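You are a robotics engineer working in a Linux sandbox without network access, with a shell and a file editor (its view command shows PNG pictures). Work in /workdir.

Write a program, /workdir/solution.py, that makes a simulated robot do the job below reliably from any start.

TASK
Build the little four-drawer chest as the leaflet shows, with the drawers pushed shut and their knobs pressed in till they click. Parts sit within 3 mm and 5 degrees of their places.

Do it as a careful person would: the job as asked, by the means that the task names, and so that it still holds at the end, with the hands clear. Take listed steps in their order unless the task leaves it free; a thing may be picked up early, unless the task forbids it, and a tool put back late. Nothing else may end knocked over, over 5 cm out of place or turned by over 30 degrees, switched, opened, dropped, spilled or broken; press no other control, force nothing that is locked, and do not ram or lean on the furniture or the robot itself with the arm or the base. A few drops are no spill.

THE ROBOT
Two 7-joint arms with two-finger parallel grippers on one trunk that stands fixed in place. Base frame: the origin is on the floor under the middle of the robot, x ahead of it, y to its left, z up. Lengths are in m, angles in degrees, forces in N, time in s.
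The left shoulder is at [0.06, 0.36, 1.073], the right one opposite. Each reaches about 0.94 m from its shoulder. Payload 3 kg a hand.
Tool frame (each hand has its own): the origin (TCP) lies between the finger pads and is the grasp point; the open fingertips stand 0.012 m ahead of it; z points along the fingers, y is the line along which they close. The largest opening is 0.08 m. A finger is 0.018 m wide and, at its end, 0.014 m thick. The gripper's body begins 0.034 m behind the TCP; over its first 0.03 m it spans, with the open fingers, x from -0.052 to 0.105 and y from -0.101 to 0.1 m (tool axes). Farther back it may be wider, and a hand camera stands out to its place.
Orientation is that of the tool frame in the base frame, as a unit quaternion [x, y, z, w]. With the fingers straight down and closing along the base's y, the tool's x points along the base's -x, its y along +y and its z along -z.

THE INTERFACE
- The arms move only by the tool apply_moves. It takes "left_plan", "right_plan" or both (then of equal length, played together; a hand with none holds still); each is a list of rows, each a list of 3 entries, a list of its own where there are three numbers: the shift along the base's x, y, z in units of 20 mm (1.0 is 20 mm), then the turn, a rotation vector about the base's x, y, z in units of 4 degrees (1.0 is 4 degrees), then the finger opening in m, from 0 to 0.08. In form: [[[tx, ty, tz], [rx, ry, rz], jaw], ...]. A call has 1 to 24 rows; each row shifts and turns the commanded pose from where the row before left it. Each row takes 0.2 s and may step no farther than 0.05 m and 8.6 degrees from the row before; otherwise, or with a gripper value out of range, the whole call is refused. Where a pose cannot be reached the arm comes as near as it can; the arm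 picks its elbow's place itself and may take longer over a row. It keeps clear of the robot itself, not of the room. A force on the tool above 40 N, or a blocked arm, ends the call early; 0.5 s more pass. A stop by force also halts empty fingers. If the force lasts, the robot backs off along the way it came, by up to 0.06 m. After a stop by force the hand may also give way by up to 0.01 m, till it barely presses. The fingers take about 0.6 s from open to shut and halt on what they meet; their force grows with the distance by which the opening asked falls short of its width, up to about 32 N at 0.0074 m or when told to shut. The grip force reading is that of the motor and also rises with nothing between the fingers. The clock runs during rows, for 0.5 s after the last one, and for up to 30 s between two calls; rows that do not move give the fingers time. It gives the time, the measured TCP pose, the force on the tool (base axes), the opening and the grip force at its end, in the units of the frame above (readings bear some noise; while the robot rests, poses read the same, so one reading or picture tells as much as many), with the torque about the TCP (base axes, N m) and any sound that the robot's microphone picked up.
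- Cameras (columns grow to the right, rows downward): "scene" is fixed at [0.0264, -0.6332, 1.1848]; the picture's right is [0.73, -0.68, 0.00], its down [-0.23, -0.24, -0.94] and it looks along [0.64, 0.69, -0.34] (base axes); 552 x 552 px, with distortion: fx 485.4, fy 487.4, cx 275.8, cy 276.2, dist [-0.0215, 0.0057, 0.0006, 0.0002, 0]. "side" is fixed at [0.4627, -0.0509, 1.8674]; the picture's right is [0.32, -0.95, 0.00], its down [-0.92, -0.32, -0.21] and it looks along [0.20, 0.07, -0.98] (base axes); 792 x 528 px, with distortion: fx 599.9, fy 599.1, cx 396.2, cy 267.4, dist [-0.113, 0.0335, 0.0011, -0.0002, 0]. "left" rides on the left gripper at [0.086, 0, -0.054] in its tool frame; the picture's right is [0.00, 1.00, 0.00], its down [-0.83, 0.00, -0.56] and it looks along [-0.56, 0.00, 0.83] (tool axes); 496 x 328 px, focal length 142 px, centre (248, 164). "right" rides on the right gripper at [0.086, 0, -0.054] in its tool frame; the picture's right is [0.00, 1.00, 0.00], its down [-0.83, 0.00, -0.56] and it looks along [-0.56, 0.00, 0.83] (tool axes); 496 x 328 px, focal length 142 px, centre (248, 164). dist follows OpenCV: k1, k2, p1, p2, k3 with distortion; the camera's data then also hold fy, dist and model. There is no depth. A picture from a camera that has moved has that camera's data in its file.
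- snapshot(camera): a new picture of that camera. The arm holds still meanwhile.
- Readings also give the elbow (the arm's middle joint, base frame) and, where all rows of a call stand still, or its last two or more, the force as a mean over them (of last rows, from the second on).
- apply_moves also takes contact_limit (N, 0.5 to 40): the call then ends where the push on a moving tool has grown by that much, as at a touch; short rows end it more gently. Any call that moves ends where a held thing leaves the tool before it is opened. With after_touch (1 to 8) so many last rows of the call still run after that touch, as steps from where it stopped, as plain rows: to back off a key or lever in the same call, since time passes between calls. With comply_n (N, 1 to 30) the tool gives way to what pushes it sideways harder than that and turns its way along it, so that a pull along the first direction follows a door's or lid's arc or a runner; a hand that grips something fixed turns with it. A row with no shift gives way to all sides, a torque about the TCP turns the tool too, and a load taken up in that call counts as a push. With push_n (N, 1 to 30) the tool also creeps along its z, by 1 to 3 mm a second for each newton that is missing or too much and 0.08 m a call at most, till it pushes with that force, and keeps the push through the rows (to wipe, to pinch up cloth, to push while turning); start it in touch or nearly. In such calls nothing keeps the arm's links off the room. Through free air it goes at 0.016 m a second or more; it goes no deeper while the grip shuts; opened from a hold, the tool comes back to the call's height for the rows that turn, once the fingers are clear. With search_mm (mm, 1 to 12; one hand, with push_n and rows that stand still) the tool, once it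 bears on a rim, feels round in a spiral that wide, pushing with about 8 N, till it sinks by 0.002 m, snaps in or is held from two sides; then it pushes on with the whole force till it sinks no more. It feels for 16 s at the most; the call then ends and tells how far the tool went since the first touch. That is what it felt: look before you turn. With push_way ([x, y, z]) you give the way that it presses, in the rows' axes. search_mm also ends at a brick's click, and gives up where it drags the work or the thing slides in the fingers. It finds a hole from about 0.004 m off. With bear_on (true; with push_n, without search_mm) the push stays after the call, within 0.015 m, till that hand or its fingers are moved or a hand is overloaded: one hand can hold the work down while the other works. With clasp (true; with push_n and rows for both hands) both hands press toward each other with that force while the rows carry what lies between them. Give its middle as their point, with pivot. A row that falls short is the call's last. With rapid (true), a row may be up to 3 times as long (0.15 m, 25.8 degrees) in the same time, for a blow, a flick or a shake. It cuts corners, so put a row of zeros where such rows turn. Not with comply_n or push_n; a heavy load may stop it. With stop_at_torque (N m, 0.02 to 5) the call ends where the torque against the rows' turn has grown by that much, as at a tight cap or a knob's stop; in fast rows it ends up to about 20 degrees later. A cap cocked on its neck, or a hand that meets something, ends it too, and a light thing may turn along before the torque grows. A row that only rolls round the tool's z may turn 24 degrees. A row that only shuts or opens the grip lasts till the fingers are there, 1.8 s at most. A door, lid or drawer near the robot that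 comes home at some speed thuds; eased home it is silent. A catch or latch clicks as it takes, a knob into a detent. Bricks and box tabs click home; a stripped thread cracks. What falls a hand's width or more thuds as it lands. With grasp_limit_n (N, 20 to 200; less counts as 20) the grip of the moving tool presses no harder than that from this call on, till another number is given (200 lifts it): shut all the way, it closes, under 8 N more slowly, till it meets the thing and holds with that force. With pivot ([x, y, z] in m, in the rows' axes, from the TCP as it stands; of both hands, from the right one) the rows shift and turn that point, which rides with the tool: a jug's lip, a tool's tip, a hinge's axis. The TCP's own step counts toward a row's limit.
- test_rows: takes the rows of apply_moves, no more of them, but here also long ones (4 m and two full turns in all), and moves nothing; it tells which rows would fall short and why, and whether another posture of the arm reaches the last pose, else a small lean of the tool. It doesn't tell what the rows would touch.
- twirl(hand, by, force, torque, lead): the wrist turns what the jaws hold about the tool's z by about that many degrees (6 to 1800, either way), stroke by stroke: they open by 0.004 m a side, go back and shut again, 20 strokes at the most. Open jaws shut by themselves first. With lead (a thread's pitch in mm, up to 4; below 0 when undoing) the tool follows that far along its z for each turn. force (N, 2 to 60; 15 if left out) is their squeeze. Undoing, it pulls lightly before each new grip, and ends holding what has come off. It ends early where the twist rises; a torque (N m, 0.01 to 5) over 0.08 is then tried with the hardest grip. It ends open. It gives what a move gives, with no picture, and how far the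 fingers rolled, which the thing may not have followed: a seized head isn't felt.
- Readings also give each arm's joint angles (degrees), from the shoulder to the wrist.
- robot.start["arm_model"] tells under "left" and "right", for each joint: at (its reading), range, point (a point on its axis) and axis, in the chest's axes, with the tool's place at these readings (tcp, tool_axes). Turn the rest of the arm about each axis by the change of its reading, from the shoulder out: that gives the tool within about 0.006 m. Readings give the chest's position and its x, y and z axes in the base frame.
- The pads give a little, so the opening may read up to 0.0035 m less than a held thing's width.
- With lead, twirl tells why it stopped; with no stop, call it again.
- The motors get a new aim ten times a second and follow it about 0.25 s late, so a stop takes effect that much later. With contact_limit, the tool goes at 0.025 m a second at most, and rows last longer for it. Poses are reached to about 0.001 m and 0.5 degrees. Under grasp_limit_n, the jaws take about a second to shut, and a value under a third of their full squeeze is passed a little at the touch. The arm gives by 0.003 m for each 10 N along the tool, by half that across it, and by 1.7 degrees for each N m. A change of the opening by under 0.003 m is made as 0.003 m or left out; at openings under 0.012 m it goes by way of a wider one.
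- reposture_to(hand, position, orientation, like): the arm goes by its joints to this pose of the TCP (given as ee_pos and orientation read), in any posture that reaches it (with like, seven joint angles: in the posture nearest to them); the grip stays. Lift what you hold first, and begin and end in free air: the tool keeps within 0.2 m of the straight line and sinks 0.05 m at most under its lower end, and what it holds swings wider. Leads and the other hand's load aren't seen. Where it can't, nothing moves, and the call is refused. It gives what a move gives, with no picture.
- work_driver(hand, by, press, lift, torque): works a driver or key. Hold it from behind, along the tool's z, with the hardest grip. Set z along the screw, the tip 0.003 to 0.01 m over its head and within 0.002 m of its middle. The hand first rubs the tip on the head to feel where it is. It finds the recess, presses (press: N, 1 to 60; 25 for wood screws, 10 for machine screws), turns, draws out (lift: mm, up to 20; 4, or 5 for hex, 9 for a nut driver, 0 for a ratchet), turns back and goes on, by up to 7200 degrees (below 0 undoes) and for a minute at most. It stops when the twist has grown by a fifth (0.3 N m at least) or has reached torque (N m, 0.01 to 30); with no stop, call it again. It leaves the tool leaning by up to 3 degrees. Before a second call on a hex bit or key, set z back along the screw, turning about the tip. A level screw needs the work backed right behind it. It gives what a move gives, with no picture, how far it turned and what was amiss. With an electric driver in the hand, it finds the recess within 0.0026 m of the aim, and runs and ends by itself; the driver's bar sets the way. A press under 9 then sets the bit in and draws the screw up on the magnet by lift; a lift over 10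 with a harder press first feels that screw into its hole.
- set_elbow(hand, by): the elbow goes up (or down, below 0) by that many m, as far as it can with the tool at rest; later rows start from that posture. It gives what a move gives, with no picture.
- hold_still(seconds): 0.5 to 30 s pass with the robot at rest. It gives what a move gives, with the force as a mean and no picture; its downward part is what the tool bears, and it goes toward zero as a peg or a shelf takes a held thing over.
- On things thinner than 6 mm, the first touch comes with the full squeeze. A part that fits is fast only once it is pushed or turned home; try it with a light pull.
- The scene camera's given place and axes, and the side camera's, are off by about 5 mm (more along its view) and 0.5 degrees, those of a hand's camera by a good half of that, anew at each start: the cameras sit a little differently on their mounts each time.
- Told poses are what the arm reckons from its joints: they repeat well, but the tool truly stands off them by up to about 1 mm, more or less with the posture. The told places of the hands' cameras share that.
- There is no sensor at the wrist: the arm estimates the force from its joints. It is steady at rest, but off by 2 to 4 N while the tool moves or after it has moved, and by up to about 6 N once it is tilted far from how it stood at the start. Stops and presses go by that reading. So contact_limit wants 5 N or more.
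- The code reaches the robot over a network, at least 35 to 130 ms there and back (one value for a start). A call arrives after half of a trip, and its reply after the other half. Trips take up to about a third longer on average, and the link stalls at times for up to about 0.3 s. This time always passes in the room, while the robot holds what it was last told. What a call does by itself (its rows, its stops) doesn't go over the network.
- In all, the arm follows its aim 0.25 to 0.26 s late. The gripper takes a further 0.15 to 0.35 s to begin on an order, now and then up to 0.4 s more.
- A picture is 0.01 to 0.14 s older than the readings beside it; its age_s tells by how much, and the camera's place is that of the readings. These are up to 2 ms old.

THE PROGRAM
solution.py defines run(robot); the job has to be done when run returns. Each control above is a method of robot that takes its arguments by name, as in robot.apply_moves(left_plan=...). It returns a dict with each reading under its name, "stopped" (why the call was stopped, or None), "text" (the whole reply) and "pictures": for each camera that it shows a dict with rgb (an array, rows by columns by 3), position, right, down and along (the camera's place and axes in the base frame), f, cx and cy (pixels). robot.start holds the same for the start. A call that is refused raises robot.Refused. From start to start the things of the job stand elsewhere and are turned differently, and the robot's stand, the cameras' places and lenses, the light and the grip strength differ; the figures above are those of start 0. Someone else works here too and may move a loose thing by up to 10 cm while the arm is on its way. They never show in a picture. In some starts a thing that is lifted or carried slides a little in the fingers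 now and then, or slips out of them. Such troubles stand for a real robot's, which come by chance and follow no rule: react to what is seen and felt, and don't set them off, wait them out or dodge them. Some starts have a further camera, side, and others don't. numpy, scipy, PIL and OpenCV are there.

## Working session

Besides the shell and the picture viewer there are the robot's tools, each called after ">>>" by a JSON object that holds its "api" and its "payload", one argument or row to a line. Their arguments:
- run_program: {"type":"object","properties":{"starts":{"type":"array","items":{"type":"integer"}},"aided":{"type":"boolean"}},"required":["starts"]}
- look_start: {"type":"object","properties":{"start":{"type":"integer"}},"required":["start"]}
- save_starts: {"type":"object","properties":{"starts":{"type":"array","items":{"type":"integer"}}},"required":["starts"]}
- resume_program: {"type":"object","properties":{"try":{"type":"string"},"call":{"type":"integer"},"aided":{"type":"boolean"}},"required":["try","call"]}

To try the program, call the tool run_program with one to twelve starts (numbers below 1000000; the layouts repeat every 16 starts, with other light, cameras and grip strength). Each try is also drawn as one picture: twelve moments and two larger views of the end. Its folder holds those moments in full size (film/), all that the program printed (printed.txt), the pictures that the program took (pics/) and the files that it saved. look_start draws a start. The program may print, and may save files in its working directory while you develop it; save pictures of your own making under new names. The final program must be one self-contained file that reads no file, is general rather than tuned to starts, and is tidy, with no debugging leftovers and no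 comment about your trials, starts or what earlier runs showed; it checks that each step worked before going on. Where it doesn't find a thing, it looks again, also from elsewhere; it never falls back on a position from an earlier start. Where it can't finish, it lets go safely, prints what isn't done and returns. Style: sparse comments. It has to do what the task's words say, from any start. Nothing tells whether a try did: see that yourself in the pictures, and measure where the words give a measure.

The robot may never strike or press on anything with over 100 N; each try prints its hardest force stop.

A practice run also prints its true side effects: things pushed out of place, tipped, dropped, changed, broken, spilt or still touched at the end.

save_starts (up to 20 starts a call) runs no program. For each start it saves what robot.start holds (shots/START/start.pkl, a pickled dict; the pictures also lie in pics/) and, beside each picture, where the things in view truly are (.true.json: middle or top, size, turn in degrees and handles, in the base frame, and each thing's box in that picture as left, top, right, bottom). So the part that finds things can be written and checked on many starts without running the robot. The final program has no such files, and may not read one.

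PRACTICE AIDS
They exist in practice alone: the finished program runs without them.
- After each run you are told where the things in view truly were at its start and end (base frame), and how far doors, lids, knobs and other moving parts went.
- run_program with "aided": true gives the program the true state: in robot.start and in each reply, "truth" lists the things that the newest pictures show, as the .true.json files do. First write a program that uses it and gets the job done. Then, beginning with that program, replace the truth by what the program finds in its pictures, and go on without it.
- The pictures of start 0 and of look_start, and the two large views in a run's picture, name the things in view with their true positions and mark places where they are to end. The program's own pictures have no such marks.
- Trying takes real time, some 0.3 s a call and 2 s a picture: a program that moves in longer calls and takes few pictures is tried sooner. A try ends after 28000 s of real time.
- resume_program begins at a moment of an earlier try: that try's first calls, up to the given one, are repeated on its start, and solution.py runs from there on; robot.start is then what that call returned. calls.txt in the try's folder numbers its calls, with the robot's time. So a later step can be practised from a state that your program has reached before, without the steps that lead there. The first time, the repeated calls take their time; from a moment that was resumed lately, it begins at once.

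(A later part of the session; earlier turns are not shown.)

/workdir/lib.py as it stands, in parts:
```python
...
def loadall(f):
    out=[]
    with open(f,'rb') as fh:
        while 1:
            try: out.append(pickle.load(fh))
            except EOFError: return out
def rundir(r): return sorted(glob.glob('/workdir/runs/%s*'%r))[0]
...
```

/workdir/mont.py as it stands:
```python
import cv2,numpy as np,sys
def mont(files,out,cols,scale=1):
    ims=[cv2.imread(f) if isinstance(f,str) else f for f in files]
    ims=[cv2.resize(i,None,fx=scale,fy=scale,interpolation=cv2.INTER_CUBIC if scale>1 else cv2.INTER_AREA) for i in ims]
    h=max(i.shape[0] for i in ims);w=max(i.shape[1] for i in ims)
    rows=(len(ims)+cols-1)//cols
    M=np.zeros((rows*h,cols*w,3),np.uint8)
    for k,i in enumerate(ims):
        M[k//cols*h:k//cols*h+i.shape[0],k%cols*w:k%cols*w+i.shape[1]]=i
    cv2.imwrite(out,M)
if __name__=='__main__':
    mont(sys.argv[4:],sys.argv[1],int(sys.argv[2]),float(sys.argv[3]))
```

```bash
cd /workdir; cat src/a_base.py src/c_parts.py src/d_vision.py
```

```text
"""Builds the four-drawer chest. Parts are found by fitting their edges to the hand cameras' pictures."""
import copy
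import functools
import itertools
import re
from collections import namedtuple

import cv2
import numpy as np
from scipy import fft, linalg, ndimage
from scipy.spatial import cKDTree
from scipy.spatial.transform import Rotation

MM = 0.001
UP = np.array([0.0, 0.0, 1.0])
HANDS = ("left", "right")


# ---------------------------------------------------------------- frames

def frame(p=(0, 0, 0), R=None):
    T = np.eye(4)
    T[:3, 3] = p
    if R is not None:
        T[:3, :3] = R
    return T


def mm(x, y, z):
    return frame(np.array([x, y, z]) * MM)


def turn(axis, degrees):
    return frame(R=Rotation.from_euler(axis, degrees, degrees=True).as_matrix())


def inv(T):
    return frame(-T[:3, :3].T @ T[:3, 3], T[:3, :3].T)


def move(T, points):
    return np.asarray(points) @ T[:3, :3].T + T[:3, 3]


def shifted(T, d):
    return frame(d) @ T


def nudged(T, step):
    """T shifted by step[:3] and turned about its own origin by step[3:], in its parent's axes."""
    return frame(T[:3, 3] + step[:3], Rotation.from_rotvec(step[3:]).as_matrix() @ T[:3, :3])


def between(A, B):
    return np.r_[B[:3, 3] - A[:3, 3], Rotation.from_matrix(B[:3, :3] @ A[:3, :3].T).as_rotvec()]


def apart(A, B):
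    d = between(A, B)
    return np.linalg.norm(d[:3]), np.degrees(np.linalg.norm(d[3:]))


def yaw_of(T):
    return np.degrees(np.arctan2(T[1, 0], T[0, 0]))


def upright(T):
    return T[2, 2] > 0.997


def flat(x, y, z, yaw):
    return frame((x, y, z)) @ turn("z", yaw)


def wrap(degrees):
    return (degrees + 180) % 360 - 180


def unit(v):
    return v / np.maximum(np.linalg.norm(v, axis=-1, keepdims=True), 1e-12)


# Parts in their own axes: x to the right as seen from the chest's front, y to the back, z up from the foot.
PITCH = 67.3
SLOT_WALLS = [(6.25, PITCH - 6.25, -50.25, 56.25, 14, 22), (PITCH + 6.25, 92, -50.25, 56.25, 14, 22)]
PLINTH = Shape([(-92, 92, -72, 72, 0, 14), (-92, 92, -72, -50.25, 14, 22), (-92, 92, 56.25, 72, 14, 22),
                (-6.25, 6.25, 43.25, 56.25, 14, 22)] + SLOT_WALLS + mirrored(SLOT_WALLS))
SIDE_BOXES = [(-6, 6, -53, 41, 0, 104), (-6, 1, 41, 47.6, 0, 104), (-6, 6, 47.6, 53, 0, 104), (6, 12, -50, 40, 54, 59)]
LEFT_SIDE = Shape(SIDE_BOXES, holes=[(2, (0, -3, 104), 4.25)])
RIGHT_SIDE = Shape(mirrored(SIDE_BOXES), holes=[(2, (0, -3, 104), 4.25)])
MIDDLE = Shape([(-6, 6, -46.5, 46.5, 0, 104), (-12, 12, -43.5, 46.5, 54, 59)])
BACK = Shape([(-65.5, 65.5, -3, 3, 0, 95.5)])
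DOWEL = Shape(rods=[(2, (0, 0, 15), 4, 13.9), (2, (0, 0, 15), 2.9, 15)])
DOWEL_HOLE = Shape(holes=[(2, (0, 0, 14.1), 4.25)], wires=[((x, -35, 14.1), (x, 35, 14.1)) for x in (-6, 6)])
TOP = Shape([(-86, 86, -60, 60, 0, 14)], rods=[(0, (0, 0, 31), 7, 39)],
            holes=[(2, (-PITCH, 0, 14), 4.25), (2, (PITCH, 0, 14), 4.25)])
DRAWER_WALL = [(22.5, 27, -37.5, 46.5, 0, 43.5)]
DRAWER = Shape([(-27, 27, -46.5, -37.5, 0, 43.5), (-22.5, 22.5, 42, 46.5, 0, 40.5), (-22.5, 22.5, -37.5, 42, 0, 4)]
               + DRAWER_WALL + mirrored(DRAWER_WALL), holes=[(1, (0, -46.5, 22), 3)])
KNOB = Shape(rods=[(1, (0, -6.7, 0), 9, 6), (1, (0, 2.3, 0), 5, 3), (1, (0, 9, 0), 3, 3.7)])
KNOB_CORE = np.mgrid[-5:6:2.5, -11:3:2.5, 0:1].reshape(3, -1).T * MM

RAILS = [(x + a, x + b, -123, -44, 9, 21) for x in (-99, -34, 31.5) for a, b in ((-12, -6.5), (6.5, 12))]
RACK = Shape([(-144, 145, -155, 155, 0, 9), (94, 130, 30, 130, 9, 21), (98, 103, -115, -25, 9, 35.5),
              (109.6, 114.6, -115, -25, 9, 35.5)] + RAILS, step=4)
BOARD = Shape([(-138, 138, -123.5, 123.5, 0, 9)], step=4)
BENCH = Shape([(-25, 600, -650, 650, -40, 0)], step=8)
COLUMNS = (-109.5, -36.5, 36.5, 109.5)

# ---------------------------------------------------------------- vision

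MOUNT = frame((0.086, 0, -0.054), np.array([[0, 1, 0], [-0.8269, 0, -0.5624], [-0.5624, 0, 0.8269]]).T)
BODY_ROW = 268
FINGER_LINES = [((10.6, 2, 7.9), (10.6, 13, 7.9)), ((10.6, 8, -3.7), (10.6, 8, 5.9)),
                ((10.6, 13.1, -3.7), (10.6, 13.4, 5.9)), ((10.8, 16.6, -9.7), (11.7, 23.5, -22.2)),
                ((7.6, 8, -5.7), (-5.4, 8, -5.7)), ((-8.4, 3, -5.7), (-8.4, 8, -5.7))]


class Thing:
    """A part and its pose: in the base frame, or in the tool frame of the hand that holds it."""

    def __init__(self, name, shape, pose=None, hand=None):
        self.name, self.shape, self.pose, self.hand = name, shape, pose, hand
        self.match, self.count = 0.0, 0


class Eye:
    """A hand's camera; its mount is refined from what it sees."""

    def __init__(self, hand):
        self.hand, self.pose = hand, MOUNT.copy()


class View:
    def __init__(self, picture, eye, jaw, other_tool=None):
        self.eye, self.jaw = eye, jaw
        self.rgb = np.asarray(picture["rgb"], np.float32)
        self.rgb = self.rgb * (100 / max(self.rgb[:BODY_ROW].mean(), 20)) ** 0.5
        axes = np.array([picture[k] for k in ("right", "down", "along")]).T
        self.tool = frame(picture["position"], Rotation.from_matrix(axes).as_matrix()) @ inv(MOUNT)
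        self.tools = {hand: self.tool if hand == eye.hand else other_tool for hand in HANDS}
        self.f, self.centre = picture["f"], np.array([picture["cx"], picture["cy"]]) - 0.5
        j = jaw / 2 / MM
        finger = [(-10.5, 10.5, j, j + 16, -12, 13), (-12, 12, j + 2, j + 29, -60, -9)]
        self.fingers = np.array(finger + [(a, b, -d, -c, e, f) for a, b, c, d, e, f in finger]).reshape(-1, 3, 2) * MM

    @property
    def camera(self):
        return self.tool @ self.eye.pose

    def edge_map(self):
        return cv2.GaussianBlur(edge_map(self.rgb), (0, 0), 0.7)

    def brass(self):
        return brassiness(self.rgb)[..., 0]

    def parent(self, thing):
        return self.tools[thing.hand] if thing.hand else np.eye(4)

    def placed(self, thing):
        return self.parent(thing) @ thing.pose

    def project(self, points):
        c = move(inv(self.camera), points)
        return c[..., :2] / np.maximum(c[..., 2:], 1e-3) * self.f + self.centre

    def onto_level(self, pixels, z):
        pixels = np.atleast_2d(pixels)
        rays = np.c_[(pixels - self.centre) / self.f, np.ones(len(pixels))] @ self.camera[:3, :3].T
        origin = self.camera[:3, 3]
        return origin + rays * (z - origin[2]) / np.minimum(rays[:, 2:], -1e-3)

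    def sees(self, points, things=(), border=4):
        u, v = self.project(points).T
        seen = (u > border) & (u < self.rgb.shape[1] - 1 - border) & (v > border) & (v < BODY_ROW)
        origin = self.camera[:3, 3]
        seen[seen] = ~boxes_hide(self.fingers, self.eye.pose[:3, 3], move(inv(self.tool), points[seen]))
        for thing in things:
            if thing.pose is None or not seen.any():
                continue
            back = inv(self.placed(thing))
            eye, local = move(back, origin), move(back, points[seen])
            bounds = np.c_[thing.shape.low, thing.shape.high][None]
            hidden = boxes_hide(bounds, eye, local)
            if hidden.any():
                hidden[hidden] = thing.shape.hides(eye, local[hidden])
                seen[seen] = ~hidden
        return seen

    def sample(self, pixels, image=None):
        pixels = pixels.astype(np.float32)
        return cv2.remap(self.rgb if image is None else image, pixels[..., 0], pixels[..., 1], cv2.INTER_CUBIC,
                         borderMode=cv2.BORDER_REPLICATE)

    def edges(self, thing, scene=(), crowd=2.0):
        """The visible edge samples of a thing: own points, pixels, pixel normals, line numbers and axes (3: none)."""
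        T = self.placed(thing)
        points, tangents, outward, line = thing.shape.outline(move(inv(T), self.camera[:3, 3]))
        keep = self.sees(move(T, points + 1e-4 * outward), [thing] + [s for s in scene if s is not thing])
        points, tangents, line = points[keep], tangents[keep], line[keep]
        pixels = self.project(move(T, points))
        step = self.project(move(T, points + MM * tangents)) - pixels
        normals = unit(step)[:, ::-1] * [1, -1]
        keep = np.linalg.norm(step, axis=1) > 0.1
        if crowd and len(pixels) > 1:
            i, j = cKDTree(pixels).query_pairs(crowd + 1.5, output_type="ndarray").T
            gap = np.abs(((pixels[i] - pixels[j]) * normals[i]).sum(1))
            clash = (line[i] != line[j]) & (gap < crowd) & (np.abs((normals[i] * normals[j]).sum(1)) > 0.9)
            keep[i[clash]] = keep[j[clash]] = False
        way = np.where(np.abs(tangents).max(1) > 0.999, np.abs(tangents).argmax(1), 3)
        return points[keep], pixels[keep], normals[keep], line[keep], way[keep]

    def find_edges(self, pixels, normals, line, reach):
        """For each sample, the offset along its normal to the likeliest picture edge, and that edge's strength."""
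        offsets = np.arange(-np.ceil(reach) - 1.5, np.ceil(reach) + 1.6, 0.5)
        grid = pixels[:, None] + offsets[None, :, None] * normals[:, None]
        along = normals[:, None, ::-1] * [1, -1]
        profile = sum(self.sample(grid + s * along) for s in (-1, 0, 1)) / 3
        slope = (profile[:, 2:] - profile[:, :-2]) / (0.5 + profile.mean((1, 2), keepdims=True) / 200)
        total, count = slope.copy(), np.ones(len(slope))
        for k in (1, 2):
            same = (line[k:] == line[:-k]) & (np.linalg.norm(pixels[k:] - pixels[:-k], axis=1) < 7)
            for here, there in ((slice(k, None), slice(None, -k)), (slice(None, -k), slice(k, None))):
                total[here] += slope[there] * same[:, None, None]
                count[here] += same
        size = np.linalg.norm(total, axis=2) / count[:, None]
        before, peak, after = size[:, :-2], size[:, 1:-1], size[:, 2:]
        offsets = offsets[2:-2]
        merit = np.where((peak > before) & (peak >= after), peak ** 0.7 * np.exp(-(offsets / reach) ** 2), 0)
        rows, best = np.arange(len(size)), merit.argmax(1)
        a, b, c = before[rows, best], peak[rows, best], after[rows, best]
        offset = offsets[best] + np.clip(0.25 * (c - a) / np.maximum(2 * b - a - c, 1e-6), -0.25, 0.25)
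        return offset, np.where(merit[rows, best] > 0, b, 0)


def edge_map(image):
    """Edges as vectors: their length is the strength, up to 1, their angle twice that of the gradient."""
    soft = cv2.GaussianBlur(image, (0, 0), 0.6)
    gx, gy = (cv2.Sobel(soft, -1, dx, 1 - dx, scale=1 / 8) for dx in (1, 0))
    size = np.sqrt((gx * gx + gy * gy).sum(2)) + 1e-6
    scale = size * (size + 7 + soft.mean(2) / 14)
    return np.dstack([(gx * gx - gy * gy).sum(2), 2 * (gx * gy).sum(2)]) / scale[..., None]


def doubled(normals):
    return np.c_[normals[:, 0] ** 2 - normals[:, 1] ** 2, 2 * normals[:, 0] * normals[:, 1]]


def sigmas(x, y, z, rx, ry, rz, axes=np.eye(3)):
    """How unsure a pose is, in mm and degrees along and about the axes; as a matrix that makes steps of unit noise."""
    return linalg.block_diag(axes, axes) * np.maximum(np.r_[np.array([x, y, z]) * MM, np.radians([rx, ry, rz])], 1e-6)


def hinged(spread, T):
    """The spread of a pose T that turns about its parent's origin instead of its own."""
    return np.vstack([spread[:3] + np.cross(spread[3:].T, T[:3, 3]).T, spread[3:]])


ON_BENCH = sigmas(20, 20, 0, 0, 0, 10)


def fit(views, free, scene=(), reaches=(3, 2, 1.2)):
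    """Refines the poses of the things and eyes in free ({item: sigmas of its first guess}) from the views' edges."""
    items = list(free)
    things = [t for t in items if isinstance(t, Thing)]
    scene = list(dict.fromkeys(things + list(scene)))
    first = [item.pose.copy() for item in items]
    prior = linalg.block_diag(*(np.linalg.inv(free[item]).T @ np.linalg.inv(free[item]) for item in items))
    for reach in reaches:
        found = []
        for view, thing in itertools.product(views, things):
            points, pixels, normals, line, way = view.edges(thing, scene)
            if len(points):
                offset, strength = view.find_edges(pixels, normals, line, reach)
                spacing = np.linalg.norm(np.gradient(pixels, axis=0), axis=1) if len(pixels) > 1 else 1
                weight = np.clip((strength - 3) / 15, 0, 1) * np.clip(spacing / 3, 0.1, 1)
                weight /= 1 + 0.13 * np.bincount(line, weight)[line]  # the samples of a line share part of their error
                target, worth = pixels + offset[:, None] * normals, np.bincount(line)[line] ** -0.5
                found.append((view, thing, points, target, normals, weight, strength, way, worth))
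        for scale in (reach * 0.6, reach * 0.4, reach * 0.3):
            H = prior.copy()
            g = prior @ np.concatenate([between(T, item.pose) for T, item in zip(first, items)])
            for view, thing, points, target, normals, weight, *_ in found:
                error, blocks = edge_errors(view, thing, points, target, normals)
                J = np.hstack([blocks.get(item, np.zeros((len(error), 6))) for item in items])
                w = weight / (1 + (error / scale) ** 2) ** 2 / 0.7 ** 2
                H += J.T @ (J * w[:, None])
                g += J.T @ (w * error)
            for item, step in zip(items, np.linalg.solve(H, -g).reshape(-1, 6)):
                item.pose = nudged(item.pose, step)
    for thing in things:
        grade(thing, [f for f in found if f[1] is thing])


def grade(thing, found):
    """Sets a thing's match: the share of its edges that show, with most weight on the way they show least in."""
    thing.match, thing.count = 0.0, sum(len(f[2]) for f in found)
    if found:
        hits = np.concatenate([(np.abs(edge_errors(*f[:5])[0]) < 0.7) & (f[6] > 6) for f in found])
        ways, worth = (np.concatenate([f[i] for f in found]) for i in (7, 8))
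        shown, whole = np.bincount(ways, hits * worth), np.bincount(ways, worth)
        telling = whole > 0.08 * whole.sum()
        thing.match = float(2 * shown.sum() / whole.sum() + (shown[telling] / whole[telling]).min()) / 3
        if thing.shape is KNOB and not thing.hand:  # its colour tells more than its edges
            core = move(thing.pose, KNOB_CORE)[None]
            thing.match = thing.match / 2 + 2 * np.mean([view.sample(view.project(core), view.brass) for view, *_ in found])


def edge_errors(view, thing, points, target, normals):
    T, camera = view.placed(thing), view.camera
    world = move(T, points)
    c = move(inv(camera), world)
    ray = c[:, :2] / c[:, 2:]
    error = ((ray * view.f + view.centre - target) * normals).sum(1)
    slope = (np.c_[normals, -(normals * ray).sum(1)] * view.f / c[:, 2:]) @ camera[:3, :3].T
    R, Q = view.parent(thing)[:3, :3], view.tool[:3, :3]
    return error, {thing: np.c_[slope @ R, np.cross(world - T[:3, 3], slope) @ R],
                   view.eye: -np.c_[slope @ Q, np.cross(world - camera[:3, 3], slope) @ Q]}


def guesses(views, thing, spread, scene=(), count=3, tries=3000):
    """The few distinct poses within spread of the thing's own whose edges fall best on those of the views."""
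    steps = np.random.default_rng(0).uniform(-1, 1, (tries, 6)) @ spread.T
    steps[0] = 0
    turns, score = Rotation.from_rotvec(steps[:, 3:]).as_matrix() @ thing.pose[:3, :3], np.zeros(tries)
    for view in views:
        points, _, normals, line, _ = view.edges(thing, scene, crowd=0)
        if len(points):
            worth = np.cumsum(np.bincount(line)[line] ** -0.5)
            some = np.searchsorted(worth, np.linspace(0, worth[-1], 150))
            placed = points[some] @ turns.transpose(0, 2, 1) + (thing.pose[:3, 3] + steps[:, :3])[:, None]
            found = view.sample(view.project(move(view.parent(thing), placed)), view.edge_map)
            score += (found * doubled(normals[some])).sum((1, 2)) * worth[-1]
    size, best = thing.shape.radius, []
    while len(best) < count and score.max() > -np.inf:
        best.append(steps[score.argmax()])
        score[np.linalg.norm((steps - best[-1]) * [1, 1, 1, size, size, size], axis=1) < 3 * MM] = -np.inf
    return [nudged(thing.pose, step) for step in best]


def best_fit(views, thing, poses, spread, scene=()):
    """Fits the thing from each of the poses and keeps the outcome that matches best."""
    outcomes = []
    for thing.pose in poses:
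        fit(views, {thing: spread}, scene)
        outcomes.append((thing.match, thing.count, thing.pose))
    thing.match, thing.count, thing.pose = max(outcomes, key=lambda o: o[0] * o[1] / (o[1] + 10))
    return thing.match


def locate(views, thing, spread, scene=(), count=3):
    return best_fit(views, thing, guesses(views, thing, spread, scene, count), spread / 2, scene)


def refine(views, thing, near, spreads, scene):
    """Fits the thing where it is thought to be; a pose within one of the spreads has to match clearly better."""
    before = thing.pose
    outcomes = [(best_fit(views, thing, [before], near, scene), 0, thing.pose)]
    for spread in spreads:
        if max(match for match, *_ in outcomes) < 0.85:
            thing.pose = before
            starts = guesses(views, thing, spread, scene)
            outcomes.append((best_fit(views, thing, starts, near, scene), 0.05 + 0.05 * len(outcomes), thing.pose))
    thing.match, _, thing.pose = max(outcomes, key=lambda o: o[0] - o[1])
    return thing.match


def calibrate_on_fingers(view):
    """Sets the camera's place on its hand from where the fingertips show in the picture."""
    wires = [np.add(line, (0, view.jaw / 2 / MM, 0)) * (1, side, 1) for line in FINGER_LINES for side in (-1, 1)]
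    fingers, bare = Thing("fingers", Shape(wires=wires), np.eye(4), view.eye.hand), copy.copy(view)
    bare.fingers = view.fingers[:0]
    starts = guesses([bare], fingers, sigmas(9, 9, 9, 0, 0, 0), tries=8000)
    if best_fit([bare], fingers, starts, sigmas(3, 3, 3, 0, 0, 0)) > 0.4:
        view.eye.pose = inv(fingers.pose) @ view.eye.pose
    return fingers.match
```

```bash
cd /workdir; cat lib.py; cat g4.py g5.py tv.py; ls runs | tail -30; cat devlib.py
```

```text
import glob,pickle,json
exec(''.join(open(f).read() for f in sorted(glob.glob('/workdir/src/[a-z]_*.py'))))
from mont import mont
def overlay(v,things,scale=3,crop=None,scene=(),dots=True):
    im=np.clip(255*(v.rgb[:,:,::-1]/255.)**0.75,0,255).astype(np.uint8)
    im=cv2.resize(im,None,fx=scale,fy=scale,interpolation=cv2.INTER_CUBIC)
    allp=[]
    for t in things:
        if t.pose is None: continue
        P,px,n,l,_=v.edges(t,list(things)+list(scene),crowd=0)
        allp.append(px)
        if dots:
            for p in px: cv2.circle(im,tuple(np.round(((p+0.5)*scale-0.5)*16).astype(int)),12,(255,255,0),-1,cv2.LINE_AA,4)
    if crop=='auto':
        a=np.vstack(allp); crop=(max(0,a[:,0].min()-8),a[:,0].max()+8,max(0,a[:,1].min()-8),a[:,1].max()+8) if len(a) else None
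    if crop: im=im[int(crop[2]*scale):int(crop[3]*scale),int(crop[0]*scale):int(crop[1]*scale)]
    return np.ascontiguousarray(im[::-1,::-1])
def truth_things(truth):
    out=[]
    for t in [t for t in truth if 'foot_top_z' in t]:
        x,y,z=t['centre']; T=flat(x,y,t['foot_top_z'][0],t['yaw']); n=t['name']
        m={'chest plinth':(PLINTH,mm(0,0,0)),'left side panel':(LEFT_SIDE,mm(-3,0,0)),'right side panel':(RIGHT_SIDE,mm(3,0,0)),'middle panel':(MIDDLE,mm(0,0,0)),'back panel':(BACK,mm(0,0,0)),'dowel':(DOWEL,mm(0,0,0)),'chest top':(TOP,mm(0,0,0)),'small drawer':(DRAWER,mm(0,0,0)),'drawer knob':(KNOB,mm(0,0,10))}
        if n in m: out.append(Thing(n,m[n][0],T@m[n][1]))
    return out
def show(T): 
    return '%s r%s'%(np.round(T[:3,3]*1000,2),np.round(Rotation.from_matrix(T[:3,:3]).as_euler('xyz',degrees=True),2))
def loadlog(f):
    log=pickle.load(open(f,'rb')); eyes={h:Eye(h) for h in HANDS}
    views=[View(p,eyes[h],r[h+'_gripper_width']) for h,r,p,t in log]
    return log,eyes,views
np.set_printoptions(suppress=True,linewidth=160)
def loadfit(run):
    log,eyes,views=loadlog(run+'/log.pkl')
    th=truth_things(max([l[3] for l in log],key=len))
    E,Ps=pickle.load(open(run+'/fit.pkl','rb'))
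    for h in eyes: eyes[h].pose=E[h]
    for t,P in zip(th,Ps): t.pose=P
    return views,th
def fuse(pairs,ax,val,ur,vr,res=0.1,grid=5,dmax=0.2,scene=(),gamma=0.7):
    """pairs (view,thing); plane axis ax = val (mm) in the part's frame"""
    us=np.arange(ur[0],ur[1],res);vs=np.arange(vr[1],vr[0],-res)
    a,b=[i for i in range(3) if i!=ax]
    P=np.zeros((len(vs),len(us),3));P[...,a]=us[None];P[...,b]=vs[:,None];P[...,ax]=val
    S=np.zeros((len(vs),len(us),3));W=np.zeros((len(vs),len(us),1))+1e-9
    for v,t in pairs:
        T=v.placed(t); X=move(T,P*MM); d=X.mean((0,1))-v.camera[:3,3]; D=np.linalg.norm(d)
        if D>dmax: continue
        c=abs(T[:3,ax]@d/D)
        Xs=X[::5,::5]; m=v.sees(Xs.reshape(-1,3),scene).reshape(Xs.shape[:2])
        m=cv2.resize(m.astype(np.float32),X.shape[1::-1])[...,None]*(c/D**2)**3
        im=v.sample(v.project(X)); S+=im*m; W+=m
    im=np.clip(255*(np.clip(S/W,0,255)/255)**gamma,0,255).astype(np.uint8)[...,::-1].copy()
    for g in np.arange(np.ceil(ur[0]/grid),ur[1]/grid)*grid:
        x=int(round((g-ur[0])/res)); cv2.putText(im,str(int(g)),(x-8,12),0,0.35,(0,255,255))
        for h in np.arange(np.ceil(vr[0]/grid),vr[1]/grid)*grid: cv2.circle(im,(x,int(round((vr[1]-h)/res))),1,(255,255,0),-1)
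    for h in np.arange(np.ceil(vr[0]/grid),vr[1]/grid)*grid: cv2.putText(im,str(int(h)),(0,int(round((vr[1]-h)/res))+4),0,0.35,(0,255,255))
    return im
def loadpic(f,eye,jaw=0.08):
    d=json.load(open(f[:-4]+'.json')); d['rgb']=cv2.imread(f)[:,:,::-1]
    return View(d,eye,jaw)
def loadviews(run):
    out=[];eyes={h:Eye(h) for h in HANDS}
    with open(run+'/views.pkl','rb') as f:
        while 1:
            try: h,d,jaw,o,E=pickle.load(f)
            except EOFError: break
            out.append(View(d,eyes[h],jaw,o)); out[-1].then=E
    return out,eyes
def loadall(f):
    out=[]
    with open(f,'rb') as fh:
        while 1:
            try: out.append(pickle.load(fh))
            except EOFError: return out
def rundir(r): return sorted(glob.glob('/workdir/runs/%s*'%r))[0]
def setworld(W,e):
    W.rack.pose,W.board.pose=e['rack'],e['board']
    if 'bench' in e:
        W.bench.pose=e['bench']; W.leaflet.shape=Shape(e['leaflet'][0].reshape(-1,6)/MM,step=12); W.leaflet.pose=e['leaflet'][1]
    for p,(pose,hand,fitted,seat) in zip(W.parts,e['parts']):
        if fitted: W.attach(p,seat)
        p.pose,p.hand=pose,hand
    return W
def job_from(run,i,start=None):
    import mock
    e=loadall(rundir(run)+'/troubles.pkl')[i]; n=int(rundir(run).split('start')[-1])%16
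    f=mock.Fake(n); f.start.update({k:v for k,v in e['state'].items() if k!='pictures'}); 
    for h in HANDS: f.q[h]=np.radians(f.start[h+'_joint angles']); f.T[h]=frame(f.start[h+'_ee_pos'],Rotation.from_quat(f.start[h+'_orientation']).as_matrix())
    chest=frame(f.start['chest position'],np.array(f.start['chest axes']).T); f.ch={h:Chain(f.start['arm_model'][h],chest) for h in HANDS}
    j=Job(f); setworld(j.world,e); j.station=e['station']
    for a,jaw,E in zip(j.arms,e['jaws'],e['eyes']):
        a.jaw=jaw; a.eye.pose=E; a.held=next((p for p in j.world.parts if p.hand==a.hand),None)
        if e['steadying']==a.hand: j.steadying=a
    return j
"""dowel insertions: pecks per insertion, and errors"""
import glob,re,sys
for f in sorted(g for r in sys.argv[1:] for g in glob.glob('runs/%s*/trace.txt'%r)):
    for part in open(f).read().split('# # ')[1:]:
        if part.startswith('fit_dowel'):
            H=re.findall(r'held v\d+ dowel m(\S+) off \[(.*?)\].*TRUE\[(.*?)\]',part)
            print(f[5:16],'pecks',part.count("'push_n': 9"),'held',[(m,' '.join(t.split())) for m,o,t in H[-1:]],' '.join(H[-1][1].split()) if H else '')
"""dowel pecks: where the TCP touched relative to where the dowel finally sat (tamp position), and how deep"""
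import glob,re,sys,numpy as np
for f in sorted(g for r in sys.argv[1:] for g in glob.glob('runs/%s*/trace.txt'%r)):
    for part in open(f).read().split('# # ')[1:]:
        if part.startswith('fit_dowel') and 'held v' in part:
            L=part[part.rindex('held v') if 'TROUBLE' not in part else part.index('held v'):].split('\n'); rows=[]
            for l in L:
                m=re.search(r'(\{.*?\}) \[(.*?)\] r\[(.*?)\] F\[(.*?)\] w(\S+)',l)
                if m: rows.append((m[1],np.array(m[2].split(),float),float(m[5]),'stopped' in l,np.array(m[3].split(),float)))
            rows=[r for r in rows if r[2]>0.005 and r[2]<0.01]
            if not rows: continue
            end=rows[-1][1]; z0=rows[0][1][2]
            print(f[5:16],'t%.0f'%abs(rows[0][4][1]),' '.join(('p' if 'push' in r[0] else '(%.1f %.1f)'%tuple(r[1][:2]-end[:2]))+'%.1f'%(r[1][2]-889) for r in rows if r[3] or 'push' in r[0])[:230])
"""compact trace: tv.py run t0 t1 [all]"""
import sys,re,glob
d=sorted(glob.glob('runs/%s*'%sys.argv[1]))[0]; t0,t1=float(sys.argv[2]),float(sys.argv[3]); t=0; full=len(sys.argv)>4
L=open(d+'/trace.txt').read().split('\n'); 
def sq(l):
    l=re.sub(r'\s+',' ',l).replace('[ ','[').replace(' ]',']').replace("'",'').replace('apply ','').replace('contact_limit','cl')
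    l=re.sub(r', push_way: \[.*?\]','',l); l=re.sub(r'stopped in row (\d+) \(\w+ hand\): the force on the tool changed.*',r'TOUCH\1',l)
    l=re.sub(r'(\d)\.([ \]])',r'\1\2',l).replace('w0.0','w').replace('r[0 0 ','r[').replace('r[-0 0 ','r[').replace(' side panel','').replace(' panel','')
    l=re.sub(r'the \w+ tool went since the first touch: ','went',l).replace('push_n','p').replace('search_mm','S').replace('r[0 -0 ','r[').replace('r[-0 -0 ','r[').replace(' TRUE',' T').replace('# sight','#S').replace('# held','#H')
    return l[:150]
for i,l in enumerate(L):
    if not l: continue
    l,_,q=l.partition(' @')
    if sys.argv[-1]=='q': l=re.sub(r' F\[.*','',l)+' '+q.replace(', ',' ')
    l=re.sub(r'(\| )?hardest press of base[^|]*(\| )?','',l)
    if l[0]!='#': t=float(l.split()[0])
    if t0<=t<=t1:
        nxt=L[i+1] if i+1<len(L) else ''
        plain=l[0]!='#' and '{' not in l and re.search(r'w0\.\d+ *$',l)
        if full or not plain or '{' in nxt: print(sq(l))
044_start46
044_start65
045_start48
045_start51
045_start52
045_start55
045_start62
046_start55
046_start56
046_start57
046_start61
047_start0
047_start12
047_start14
047_start2
047_start7
047_start9
048_start14
048_start7
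049_start10
049_start7
050_start7
050_start9
051_start66
051_start67
051_start68
051_start69
051_start70
051_start72
052_start67

import pickle
np.set_printoptions(suppress=True,linewidth=200)
def show(T):
    return '%s r%s'%(np.round(T[:3,3]*1000,1),np.round(Rotation.from_matrix(T[:3,:3]).as_euler('xyz',degrees=True),1))
def truth_things(truth):
    out=[]
    for t in [t for t in truth if 'foot_top_z' in t]:
        x,y,z=t['centre']; T=flat(x,y,t['foot_top_z'][0],t['yaw']); n=t['name']
        m={'chest plinth':(PLINTH,mm(0,0,0)),'left side panel':(LEFT_SIDE,mm(-3,0,0)),'right side panel':(RIGHT_SIDE,mm(3,0,0)),'middle panel':(MIDDLE,mm(0,0,0)),'back panel':(BACK,mm(0,0,0)),'dowel':(DOWEL,mm(0,0,0)),'chest top':(TOP,mm(0,0,0)),'small drawer':(DRAWER,mm(0,0,0)),'drawer knob':(KNOB,mm(0,0,10))}
        if n in m: out.append(Thing(n,m[n][0],T@m[n][1]))
    return out
def tr(arm,name):
    return [(t['centre'],t['yaw'],t['tilt']) for t in arm.state['truth'] if t['name']==name]
def say(arm,tag,r=None):
    extra='' if r is None else ' | '.join(l for l in r['text'].split('\n') if not l.startswith(('left_','right_','chest','time_s','left joints','right joints')))
    print(tag,show(arm.pose),'F',arm.force,'M',arm.reading('torque'),'w',arm.width,extra)
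_call=Arm.call
def _traced(self,control,**a):
    r=_call(self,control,**a)
    extra=' | '.join(l for l in r['text'].split('\n') if not l.startswith(('left_','right_','chest','time_s','left joints','right joints','stops so far')))
    opts={k:v for k,v in a.items() if not k.endswith('_plan') and k not in('like','orientation','position')}
    n=len(a.get(self.hand+'_plan',[]))
    with open('trace.txt','a') as f: f.write('%.1f %s %s n%d %s %s F%s w%.4f %s @e%s q%s\n'%(r['time_s'],self.hand[0],control[:5],n,opts or '',show(self.pose),self.force,self.width,extra[:200],np.round(self.reading('elbow')*100).astype(int).tolist(),np.round(np.degrees(self.joints)).astype(int).tolist()))
    return r
Arm.call=_traced
_LOG=[]
_View=View.__init__
def _logged(self,picture,eye,jaw,other_tool=None):
    _View(self,picture,eye,jaw,other_tool)
    d={k:(np.asarray(v,np.uint8) if k=='rgb' else v) for k,v in picture.items()}
    with open('views.pkl','ab') as f: pickle.dump((eye.hand,d,jaw,other_tool,eye.pose),f)
View.__init__=_logged
```

```bash
cd /workdir; python3 g5.py 043 044 045 046 051; python3 g4.py 043 044 045 046 051; grep -c leant runs/04[89]*/trace.txt runs/05*/trace.txt
```

```text
043_start34 t0 (0.0 -0.9)-16.3 p-16.4
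043_start34 t0 (-1.8 -0.3)-2.3 p-2.4 (0.4 -0.5)-3.4 p-13.1 (0.0 -0.2)-16.1 p-16.2
043_start43 t0 (1.4 0.7)-1.2 p-1.7 (2.9 0.4)-1.6 p-1.4 (-0.5 0.1)-15.6 p-15.7
043_start49 t0 (-0.2 -0.5)-8.0 (-0.2 -1.0)-10.3 p-11.4
043_start49 t0 (-0.2 -0.2)-3.9 p-7.0 (0.0 -0.2)-16.1 p-16.2
043_start58 t0 (2.1 -0.2)0.0 p0.0 (-0.6 0.8)-14.0 p-14.0
043_start58 t0 (-0.3 -0.4)-0.4 p-0.5 (-2.4 0.2)-0.6 p-0.4 (0.9 0.0)-1.0 p-1.3 (-0.6 1.4)-14.6 p-14.7
044_start37 t0 (-0.7 0.5)-4.8 (-0.2 0.3)-6.5 p-7.0
044_start37 t0 (0.0 -0.6)-3.0 p-3.9 (-0.9 0.4)-3.8 p-4.3 (-0.1 -0.3)-9.6 p-9.9
044_start39 t0 (-0.5 0.2)-7.2 (-0.2 0.1)-7.5 p-8.1
044_start39 t20 (-0.3 1.5)4.2 p-5.9 (-0.3 0.2)-8.2 p-8.3
044_start46 t0 (0.1 -0.4)-8.4 (-0.2 -0.2)-8.4 p-8.5
044_start46 t0 (-0.5 -1.0)-8.8 (-0.7 -0.6)-9.0 p-9.3
044_start65 t0 (0.1 -0.6)-1.5 p-1.5 (2.7 -1.2)-1.1 p-1.1 (-0.4 -0.2)-6.0 (-0.8 0.7)-8.2 p-10.0
044_start65 t0 (-1.1 -0.3)-5.5 (-0.6 -0.2)-7.4 p-9.2
045_start48 t0 (0.7 -0.3)-1.7 p-1.7 (-0.6 0.4)-4.8 (-0.3 0.1)-8.8 p-10.3
045_start48 t20 (-0.1 1.0)-15.1 p-15.3
045_start51 t0 (-0.5 1.8)-2.3 p-2.4 (-1.9 1.3)-1.1 p-1.4 (2.2 1.2)-1.3 p-1.3 (-0.2 3.1)-1.4 p-1.4 (-0.4 0.3)-15.6 p-15.6
045_start51 t0 (0.0 1.2)-5.5 (-0.1 0.7)-7.8 p-7.6
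045_start52 t0 (-3.2 0.1)-2.8 p-2.8 (-2.1 0.4)-2.5 p-2.9 (-4.4 -0.5)-2.1 p-2.2 (-3.6 -1.0)-2.2 p-2.3 (-3.1 2.3)-2.3 p-2.4 (-0.9 0.5)-5.1 (-0.2 0.1)-7.1 p-7.7
045_start52 t20 (-0.1 0.5)-15.4 p-15.4
045_start62 t0 (2.1 -0.2)-1.3 p-1.5 (3.5 -0.5)-1.3 p-1.3 (-0.1 0.1)-15.4 p-15.5
045_start62 t0 (-0.1 -0.5)-2.6 p-2.6 (-2.0 -1.4)-1.7 p-1.9 (1.8 -0.9)-2.0 p-2.2 (0.5 -0.8)-10.0 (0.1 -0.4)-10.5 p-15.8
046_start55 t0 (-0.4 0.3)-13.6 p-13.9
046_start55 t20 (-0.2 0.3)-13.8 p-13.9
046_start56 t0 (-1.2 0.4)-1.8 p-4.3 (-0.3 0.4)-10.0 p-13.6
046_start56 t36 (-0.7 0.8)-0.3 p-0.3 (-1.9 2.9)-1.8 p-3.6 (0.3 1.1)-3.0 p-3.8 (0.4 2.5)-3.4 p-4.0 (-0.4 0.1)-4.1 (0.0 0.3)-6.3 p-6.5
046_start57 t0 (-0.3 -2.0)-0.5 p-1.7 (-1.8 -1.0)-0.8 p-0.8 (0.6 -0.8)-1.5 p-1.6 (-0.3 0.5)-14.9 p-14.8
046_start57 t0 (-1.1 -0.6)-2.5 p-3.7 (0.1 -0.7)-7.9 p-8.0
046_start61 t0 (-0.8 0.1)-2.9 p-4.4 (0.0 -0.3)-9.1 p-9.2
046_start61 t0 (-1.8 -0.5)-2.0 p-2.1 (-0.1 -0.1)-16.1 p-16.1
051_start66 t0 (-0.6 0.7)-15.2 p-16.8
051_start66 t0 (0.1 -0.3)-15.4 p-15.4
051_start67 t0 (-3.4 -0.7)-0.3 p-0.7 (-1.7 0.4)-0.8 p-1.2 (-4.6 -0.1)-0.6 p-1.0 (-3.6 -1.4)-1.3 p-1.5 (-3.7 1.6)-1.2 p-1.6 (0.0 -0.1)-2.1 p-2.5 (-7.2 0.0)-2.2 p-2.6 (1.1 0.7)-3.2 p-3.6 (-7.9 0.0)-4.0 p-4.4 (-4.9 0.2)-10.2 p-18.8 (-1.6 -0.6)7.6 p
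051_start68 t0 (-5.9 -0.2)-2.2 p-2.6 (-3.7 1.0)-1.6 p-1.8 (-7.9 1.1)-2.1 p-2.4 (-6.4 -1.1)-2.3 p-2.7 (-5.6 1.5)-2.9 p-3.5 (-2.4 1.1)-4.1 p-5.2 (-9.4 1.2)-3.8 p-4.2 (-0.7 0.5)-5.9 (-0.8 0.6)-9.1 p-9.8
051_start69 t0 (-0.8 1.3)-0.9 p-0.9 (0.9 1.4)-1.3 p-1.4 (-2.8 1.6)-1.5 p-1.7 (-0.7 0.6)-4.4 p-5.9 (0.1 0.7)-12.8 p-12.7
051_start69 t0 (-4.3 0.7)-0.7 p-1.4 (-3.0 0.7)-0.8 p-0.7 (-5.3 0.8)-1.8 p-2.1 (-4.5 0.2)-2.2 p-2.7 (-4.0 2.1)-2.6 p-2.9 (-1.7 1.3)-3.7 (-0.6 0.5)-4.3 p-4.7 (-1.2 0.9)-3.9 (-0.1 1.1)-6.3 p-9.0
051_start70 t0 (-0.3 0.0)-4.1 (0.0 0.6)-7.5 p-8.2
051_start70 t0 (1.4 1.2)-0.5 p-0.2 (-0.2 0.4)-13.6 p-13.7
051_start72 t0 (-1.1 0.3)-3.3 (0.0 0.4)-6.8 p-6.9
051_start72 t36 (-0.4 -0.3)-3.2 p-3.6 (-0.1 -0.1)-8.5 p-8.6
043_start34 pecks 0 held [('0.47', '0.5 0.1 2.1')] 0.1 -0. 0.2
043_start34 pecks 2 held [('0.59', '0.1 0.6 2.5')] 0. -0.1 -0.1
043_start43 pecks 2 held [('0.58', '0.3 0.3 0.5')] -0. 0.1 0.5
043_start43 pecks 0 held [] 
043_start49 pecks 0 held [('0.36', '-0.3 0.9 2.5')] -0.4 0. -0.1
043_start49 pecks 1 held [('0.43', '-0.6 1.1 2.3')] -0. -0.2 0.2
043_start58 pecks 1 held [('0.56', '0.3 -0.1 -0.4')] -0.7 0.1 -0.2
043_start58 pecks 3 held [('0.60', '-1. 0. 0.')] -0.6 -0.3 0.
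044_start37 pecks 0 held [('0.27', '-1.2 -0.8 0.1')] -0.7 0. 0.1
044_start37 pecks 2 held [('0.26', '0.7 -0.1 -0.1')] -0.4 0. 0.1
044_start39 pecks 0 held [('0.96', '0.5 -0.7 -7.2')] -0.1 -0.2 -0.1
044_start39 pecks 1 held [('0.68', '1.9 -0.5 -6.3')] 0.4 -0.7 0.6
044_start46 pecks 0 held [('0.46', '0.4 1.4 -4.9')] 0.2 0.9 -0.5
044_start46 pecks 0 held [('0.34', '1.8 0.7 -4.1')] -0.3 0. -0.2
044_start65 pecks 2 held [('0.36', '1.5 -1. 0.7')] 0.2 0. 0.1
044_start65 pecks 0 held [('0.44', '-0.7 0.1 1.4')] 0.1 -0.6 -0.3
045_start48 pecks 1 held [('0.74', '-0.1 0.9 1.2')] -0.2 -0.1 0.
045_start48 pecks 0 held [('0.57', '-0.4 0.2 0.8')] -0.1 -0.5 0.6
045_start51 pecks 4 held [('0.79', '-0.5 -0.4 0.6')] -0.8 -0.3 0.
045_start51 pecks 0 held [('0.45', '-0.2 -0.2 2.2')] 0.3 -0. -0.1
045_start52 pecks 5 held [('0.52', '0.1 0.6 2.1')] 0. 0.2 0.
045_start52 pecks 0 held [('0.40', '-0.7 -0. 2.4')] -0. 0.2 -0.3
045_start62 pecks 2 held [('0.74', '-0.4 -0.9 1.2')] 0.3 -0.4 0.1
045_start62 pecks 3 held [('0.54', '-0.7 1.4 1.1')] -0.5 -0.4 0.3
046_start55 pecks 0 held [('0.63', '-0.2 -0.5 0.2')] -0.4 -0.2 -0.5
046_start55 pecks 0 held [('0.71', '0.7 -0.1 -0.1')] 0. 0.2 -0.3
046_start56 pecks 1 held [('0.71', '-0.3 -0.2 0.6')] 0.2 0.1 -0.2
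046_start56 pecks 4 held [('1.00', '-0. 0.7 1.1')] 0.3 0.3 -0.4
046_start57 pecks 3 held [('0.77', '0.2 0.6 0.6')] 0. -0. 0.3
046_start57 pecks 1 held [('0.82', '-0. 0.3 0.5')] 0.1 0.1 -0.5
046_start61 pecks 1 held [('0.12', '-0.3 -1. 1.7')] -0.6 0. 0.1
046_start61 pecks 1 held [('0.59', '-1. 0.1 1.7')] -0.4 -0.4 0.5
051_start66 pecks 0 held [('0.61', '-0.3 -0.7 1.3')] -1.2 -0.1 -0.3
051_start66 pecks 0 held [('0.69', '-0.1 -0.5 1.7')] -0.1 -0.4 0.2
051_start67 pecks 13 held [('0.93', '-0.1 0.5 -0.7')] -0.3 0.2 0.1
051_start67 pecks 0 held [] 
051_start68 pecks 7 held [('0.93', '-0.4 -0.6 1.6')] 0.1 0. 0.
051_start69 pecks 4 held [('0.87', '-1.1 0.1 1.1')] -0.8 0.1 -0.
051_start69 pecks 5 held [('0.29', '-0.8 0.2 3.6')] 3. -0.1 -0.6
051_start70 pecks 0 held [('1.00', '-0.8 0.4 -0.7')] -0.4 -0.1 0.1
051_start70 pecks 1 held [('0.94', '-0.4 0.3 -0.9')] -0.2 0.4 -0.
051_start72 pecks 0 held [('0.93', '-0.7 1.2 -0.4')] -0.2 -0.1 0.1
051_start72 pecks 1 held [('0.73', '-0.3 0.8 -0.3')] 0.1 0. 0.2
runs/048_start14/trace.txt:0
runs/048_start7/trace.txt:0
runs/049_start10/trace.txt:0
runs/049_start7/trace.txt:0
runs/050_start7/trace.txt:0
runs/050_start9/trace.txt:0
runs/051_start66/trace.txt:0
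runs/051_start67/trace.txt:0
runs/051_start68/trace.txt:0
runs/051_start69/trace.txt:0
runs/051_start70/trace.txt:0
runs/051_start72/trace.txt:0
```

```bash
cd /workdir; cat runs/052_start67/printed.txt | head -20; python3 - <<'E'
from lib import *
ev=loadall(rundir('051_start67')+'/events.pkl')
e=[e for e in ev if e['kind']=='held' and e['i'] in (5,6)][0]
for t in e['truth']:
    if t['name'] in('dowel','left side panel'): print(t)
E
grep -n "DOWEL_SEATS\|def attach" -A3 src/g_world.py | head -40; python3 tv.py 051_start67 262 300 all | head -50
```

```text
[727.3 130.4 898.8]
-2.1  0.1/6  0.0/6  0.1/5 -0.1/6 -0.1/5  0.2/6 -0.1/5 -0.1/6 -0.3/6
-1.4 -0.2/4 -0.4/4 -0.4/4 -0.5/4 -0.4/4 -0.4/4 -0.4/4 -0.7/5 -0.7/4
-0.7 -1.0/4 -1.0/3 -1.0/3 -1.3/4 -1.2/2 -1.1/2 -1.3/2 -2.1/1 -3.0/-0
 0.0 -0.9/4 -1.0/4 -1.3/4 -1.0/3 -1.1/4 -1.4/2 -1.5/2 -2.2/2 -2.8/2
 0.7 -1.2/4 -1.3/2 -1.5/2 -1.5/2 -1.7/2 -1.8/2 -2.0/2 -2.2/2 -2.6/1
 1.4 -1.4/3 -1.5/3 -1.6/2 -2.0/2 -2.1/3 -2.2/3 -2.2/2 -1.9/2 -2.4/1
 2.1 -1.5/2 -1.5/2 -1.8/2 -2.2/2 -2.0/2 -1.9/2 -1.9/3 -2.1/4 -2.1/2
[('chest plinth', [0.728, 0.064, 0.751], 0), ('left side panel', [0.731, 0.128, 0.806], 0), ('dowel', [0.785, 0.235, 0.764], 0), ('dowel', [0.728, 0.133, 0.882], 11)] [730.7 132.7 896.9]
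{'name': 'left side panel', 'centre': [0.688, 0.412, 0.801], 'size': [0.018, 0.106, 0.104], 'yaw': -90.0, 'tilt': 0, 'foot_top_z': [0.749, 0.853]}
{'name': 'dowel', 'centre': [0.785, 0.235, 0.764], 'size': [0.008, 0.008, 0.03], 'yaw': 38.0, 'tilt': 0, 'foot_top_z': [0.749, 0.779]}
{'name': 'dowel', 'centre': [0.642, -0.111, 0.774], 'size': [0.008, 0.008, 0.03], 'yaw': 115.0, 'tilt': 1, 'foot_top_z': [0.759, 0.789]}
7:DOWEL_SEATS = [mm(x, 0, 104) for x in (-PITCH, PITCH)]
8-DRAWER_SEATS = [mm(x, -3.5, z) for z in (22, 73) for x in (-PITCH / 2, PITCH / 2)]
9-KNOB_SEAT = mm(0, -52, 22)
10-
--
30:        self.dowels = [Part("dowel", DOWEL) for _ in DOWEL_SEATS]
31-        self.top = Part("top", TOP, mm(0, 0, 118))
32-        self.drawers = [Part("drawer", DRAWER, None, board, mm(x, 47, 9)) for x in COLUMNS]
33-        self.knobs = [Part("knob", KNOB, None, board, mm(x - 0.6, -79, 18)) for x in COLUMNS]
--
99:    def attach(self, part, seat):
100-        """Notes the part as fitted. Those of the carcass become one shape with the plinth."""
101-        part.seat, part.fitted, part.hand = seat, True, None
102-        if part.holder is not self.board:
262.5 l n11 {p: 6} [732.8 -3.4 843.7] r[-179.9 0.2 -179.7] F[-1.4 1.8 3] w120 
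263.8 l n3 {p: 12} [732.7 -3.8 843.6] r[-180 0.3 -179.7] F[-4.9 3.9 11.1] w120 
265.8 l n1 [732.7 -3.7 843.6] r[-180 0.3 -179.7] F[0 1.8 0.6] w320 
266.7 l n1 [732.7 -3.8 843.6] r[-180 0.3 -179.7] F[0.1 1.8 0.6] w320 
268.1 l n4 [733 -3.1 878.2] r[-179.9 -0 -179.7] F[1.2 0.9 -1.4] w320 
#S v35 plinth m0.90 [730 63.8 740] r[-89.7] T[0 0.2 -0]
# # fit_panel
272.1 l n12 [684.3 350.5 894.8] r[179.9 -0.2 179.7] F[0.1 -0.7 -1.3] w320 
#S v36 middle m0.90 [684.6 349.8 749.3] r[-89.8] T[0.4 0.2 -0.3]
273.2 l n1 [684.6 349.1 874.5] r[179.8 -0.2 -179.8] F[-0.7 0.5 0.4] w320 
#S v37 middle m0.79 [684.9 350 749.3] r[-89.7] T[0.1 0 -0.3]
275.7 l n8 {cl: 6} [684.7 349.4 839.2] r[179.9 -0.2 -179.8] F[-1.3 2.2 1.7] w320 
276.9 l n1 [684.7 349.4 839] r[179.9 -0.2 -179.8] F[-1.4 2.2 1.6] w120 
277.9 l n2 [684.7 349.4 839] r[179.9 -0.2 -179.8] F[-1.5 2.1 1.6] w120 
279.6 l n5 [684.6 349.7 850.9] r[179.9 -0.2 -179.8] F[-0.4 1.5 -2.9] w120 
285.7 l n24 [726 63.9 890] r[-179.8 0.2 -179.7] F[-0.1 1.2 0.1] w120 
287.0 l n3 [726.2 63.2 869.4] r[-179.9 0.1 -179.7] F[1 0.4 0.5] w120 
#H v38 middle m0.90 off [-0.3 1 0.1] r[-0.1] T[-0.1 0 -0.4]
#S v38 plinth m0.84 [730.1 63.7 740] r[-89.9] T[-0.1 0.3 0]
288.3 l n1 [726.3 63.4 862.2] r[-179.8 0.2 -179.7] F[1.5 0.7 -0.5] w120 
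#H v39 middle m0.84 off [-0.3 1.2 -0.2] r[0.4 0 -0] T[0.2 -0.1 0.2]
#S v39 plinth m0.87 [729.9 63.8 740.1] r[-89.9] T[0.1 0.2 -0.1]
289.4 l n1 [726.1 63.5 861.1] r[179.8 -0.2 -179.7] F[0.9 0.4 -0.5] w120 
#H v40 middle m0.85 off [-0.3 1.3 -0.2] r[0.4 0 -0] T[-0.6 0.8 -0.2]
#S v40 plinth m0.86 [729.9 63.6 740.1] r[-89.9] T[0.1 0.4 -0.1]
290.6 l n1 [726 69.6 860.3] r[-175.3 1.3 -179.7] F[1.2 1.2 -1.3] w120 
291.9 l n3 {cl: 5} [725.5 68.6 852] r[-175.3 1.3 -179.7] F[1.1 2.1 -0.1] w120 TOUCH3
294.8 l n11 {p: 6} [724.2 64.8 843.8] r[180 -0.2 -179.9] F[0.1 0.5 0.4] w120 
296.0 l n3 {p: 12} [724.3 64.5 843.7] r[179.9 -0.2 -179.9] F[-1.5 1.2 10] w120 
297.6 l n1 [724.2 64.6 843.7] r[179.9 -0.2 -179.9] F[0.2 1.3 0.4] w320 
298.5 l n1 [724.2 64.5 843.7] r[179.9 -0.2 -179.9] F[0.2 1.3 0.4] w320 
299.9 l n4 [723.6 65 877] r[179.8 -0.2 -179.9] F[-0.1 0.1 0.3] w320 
#S v41 plinth m0.89 [727.9 64.2 739.7] r[-89.8] T[0.1 -0.2 0.3]
# # fit_panel
```

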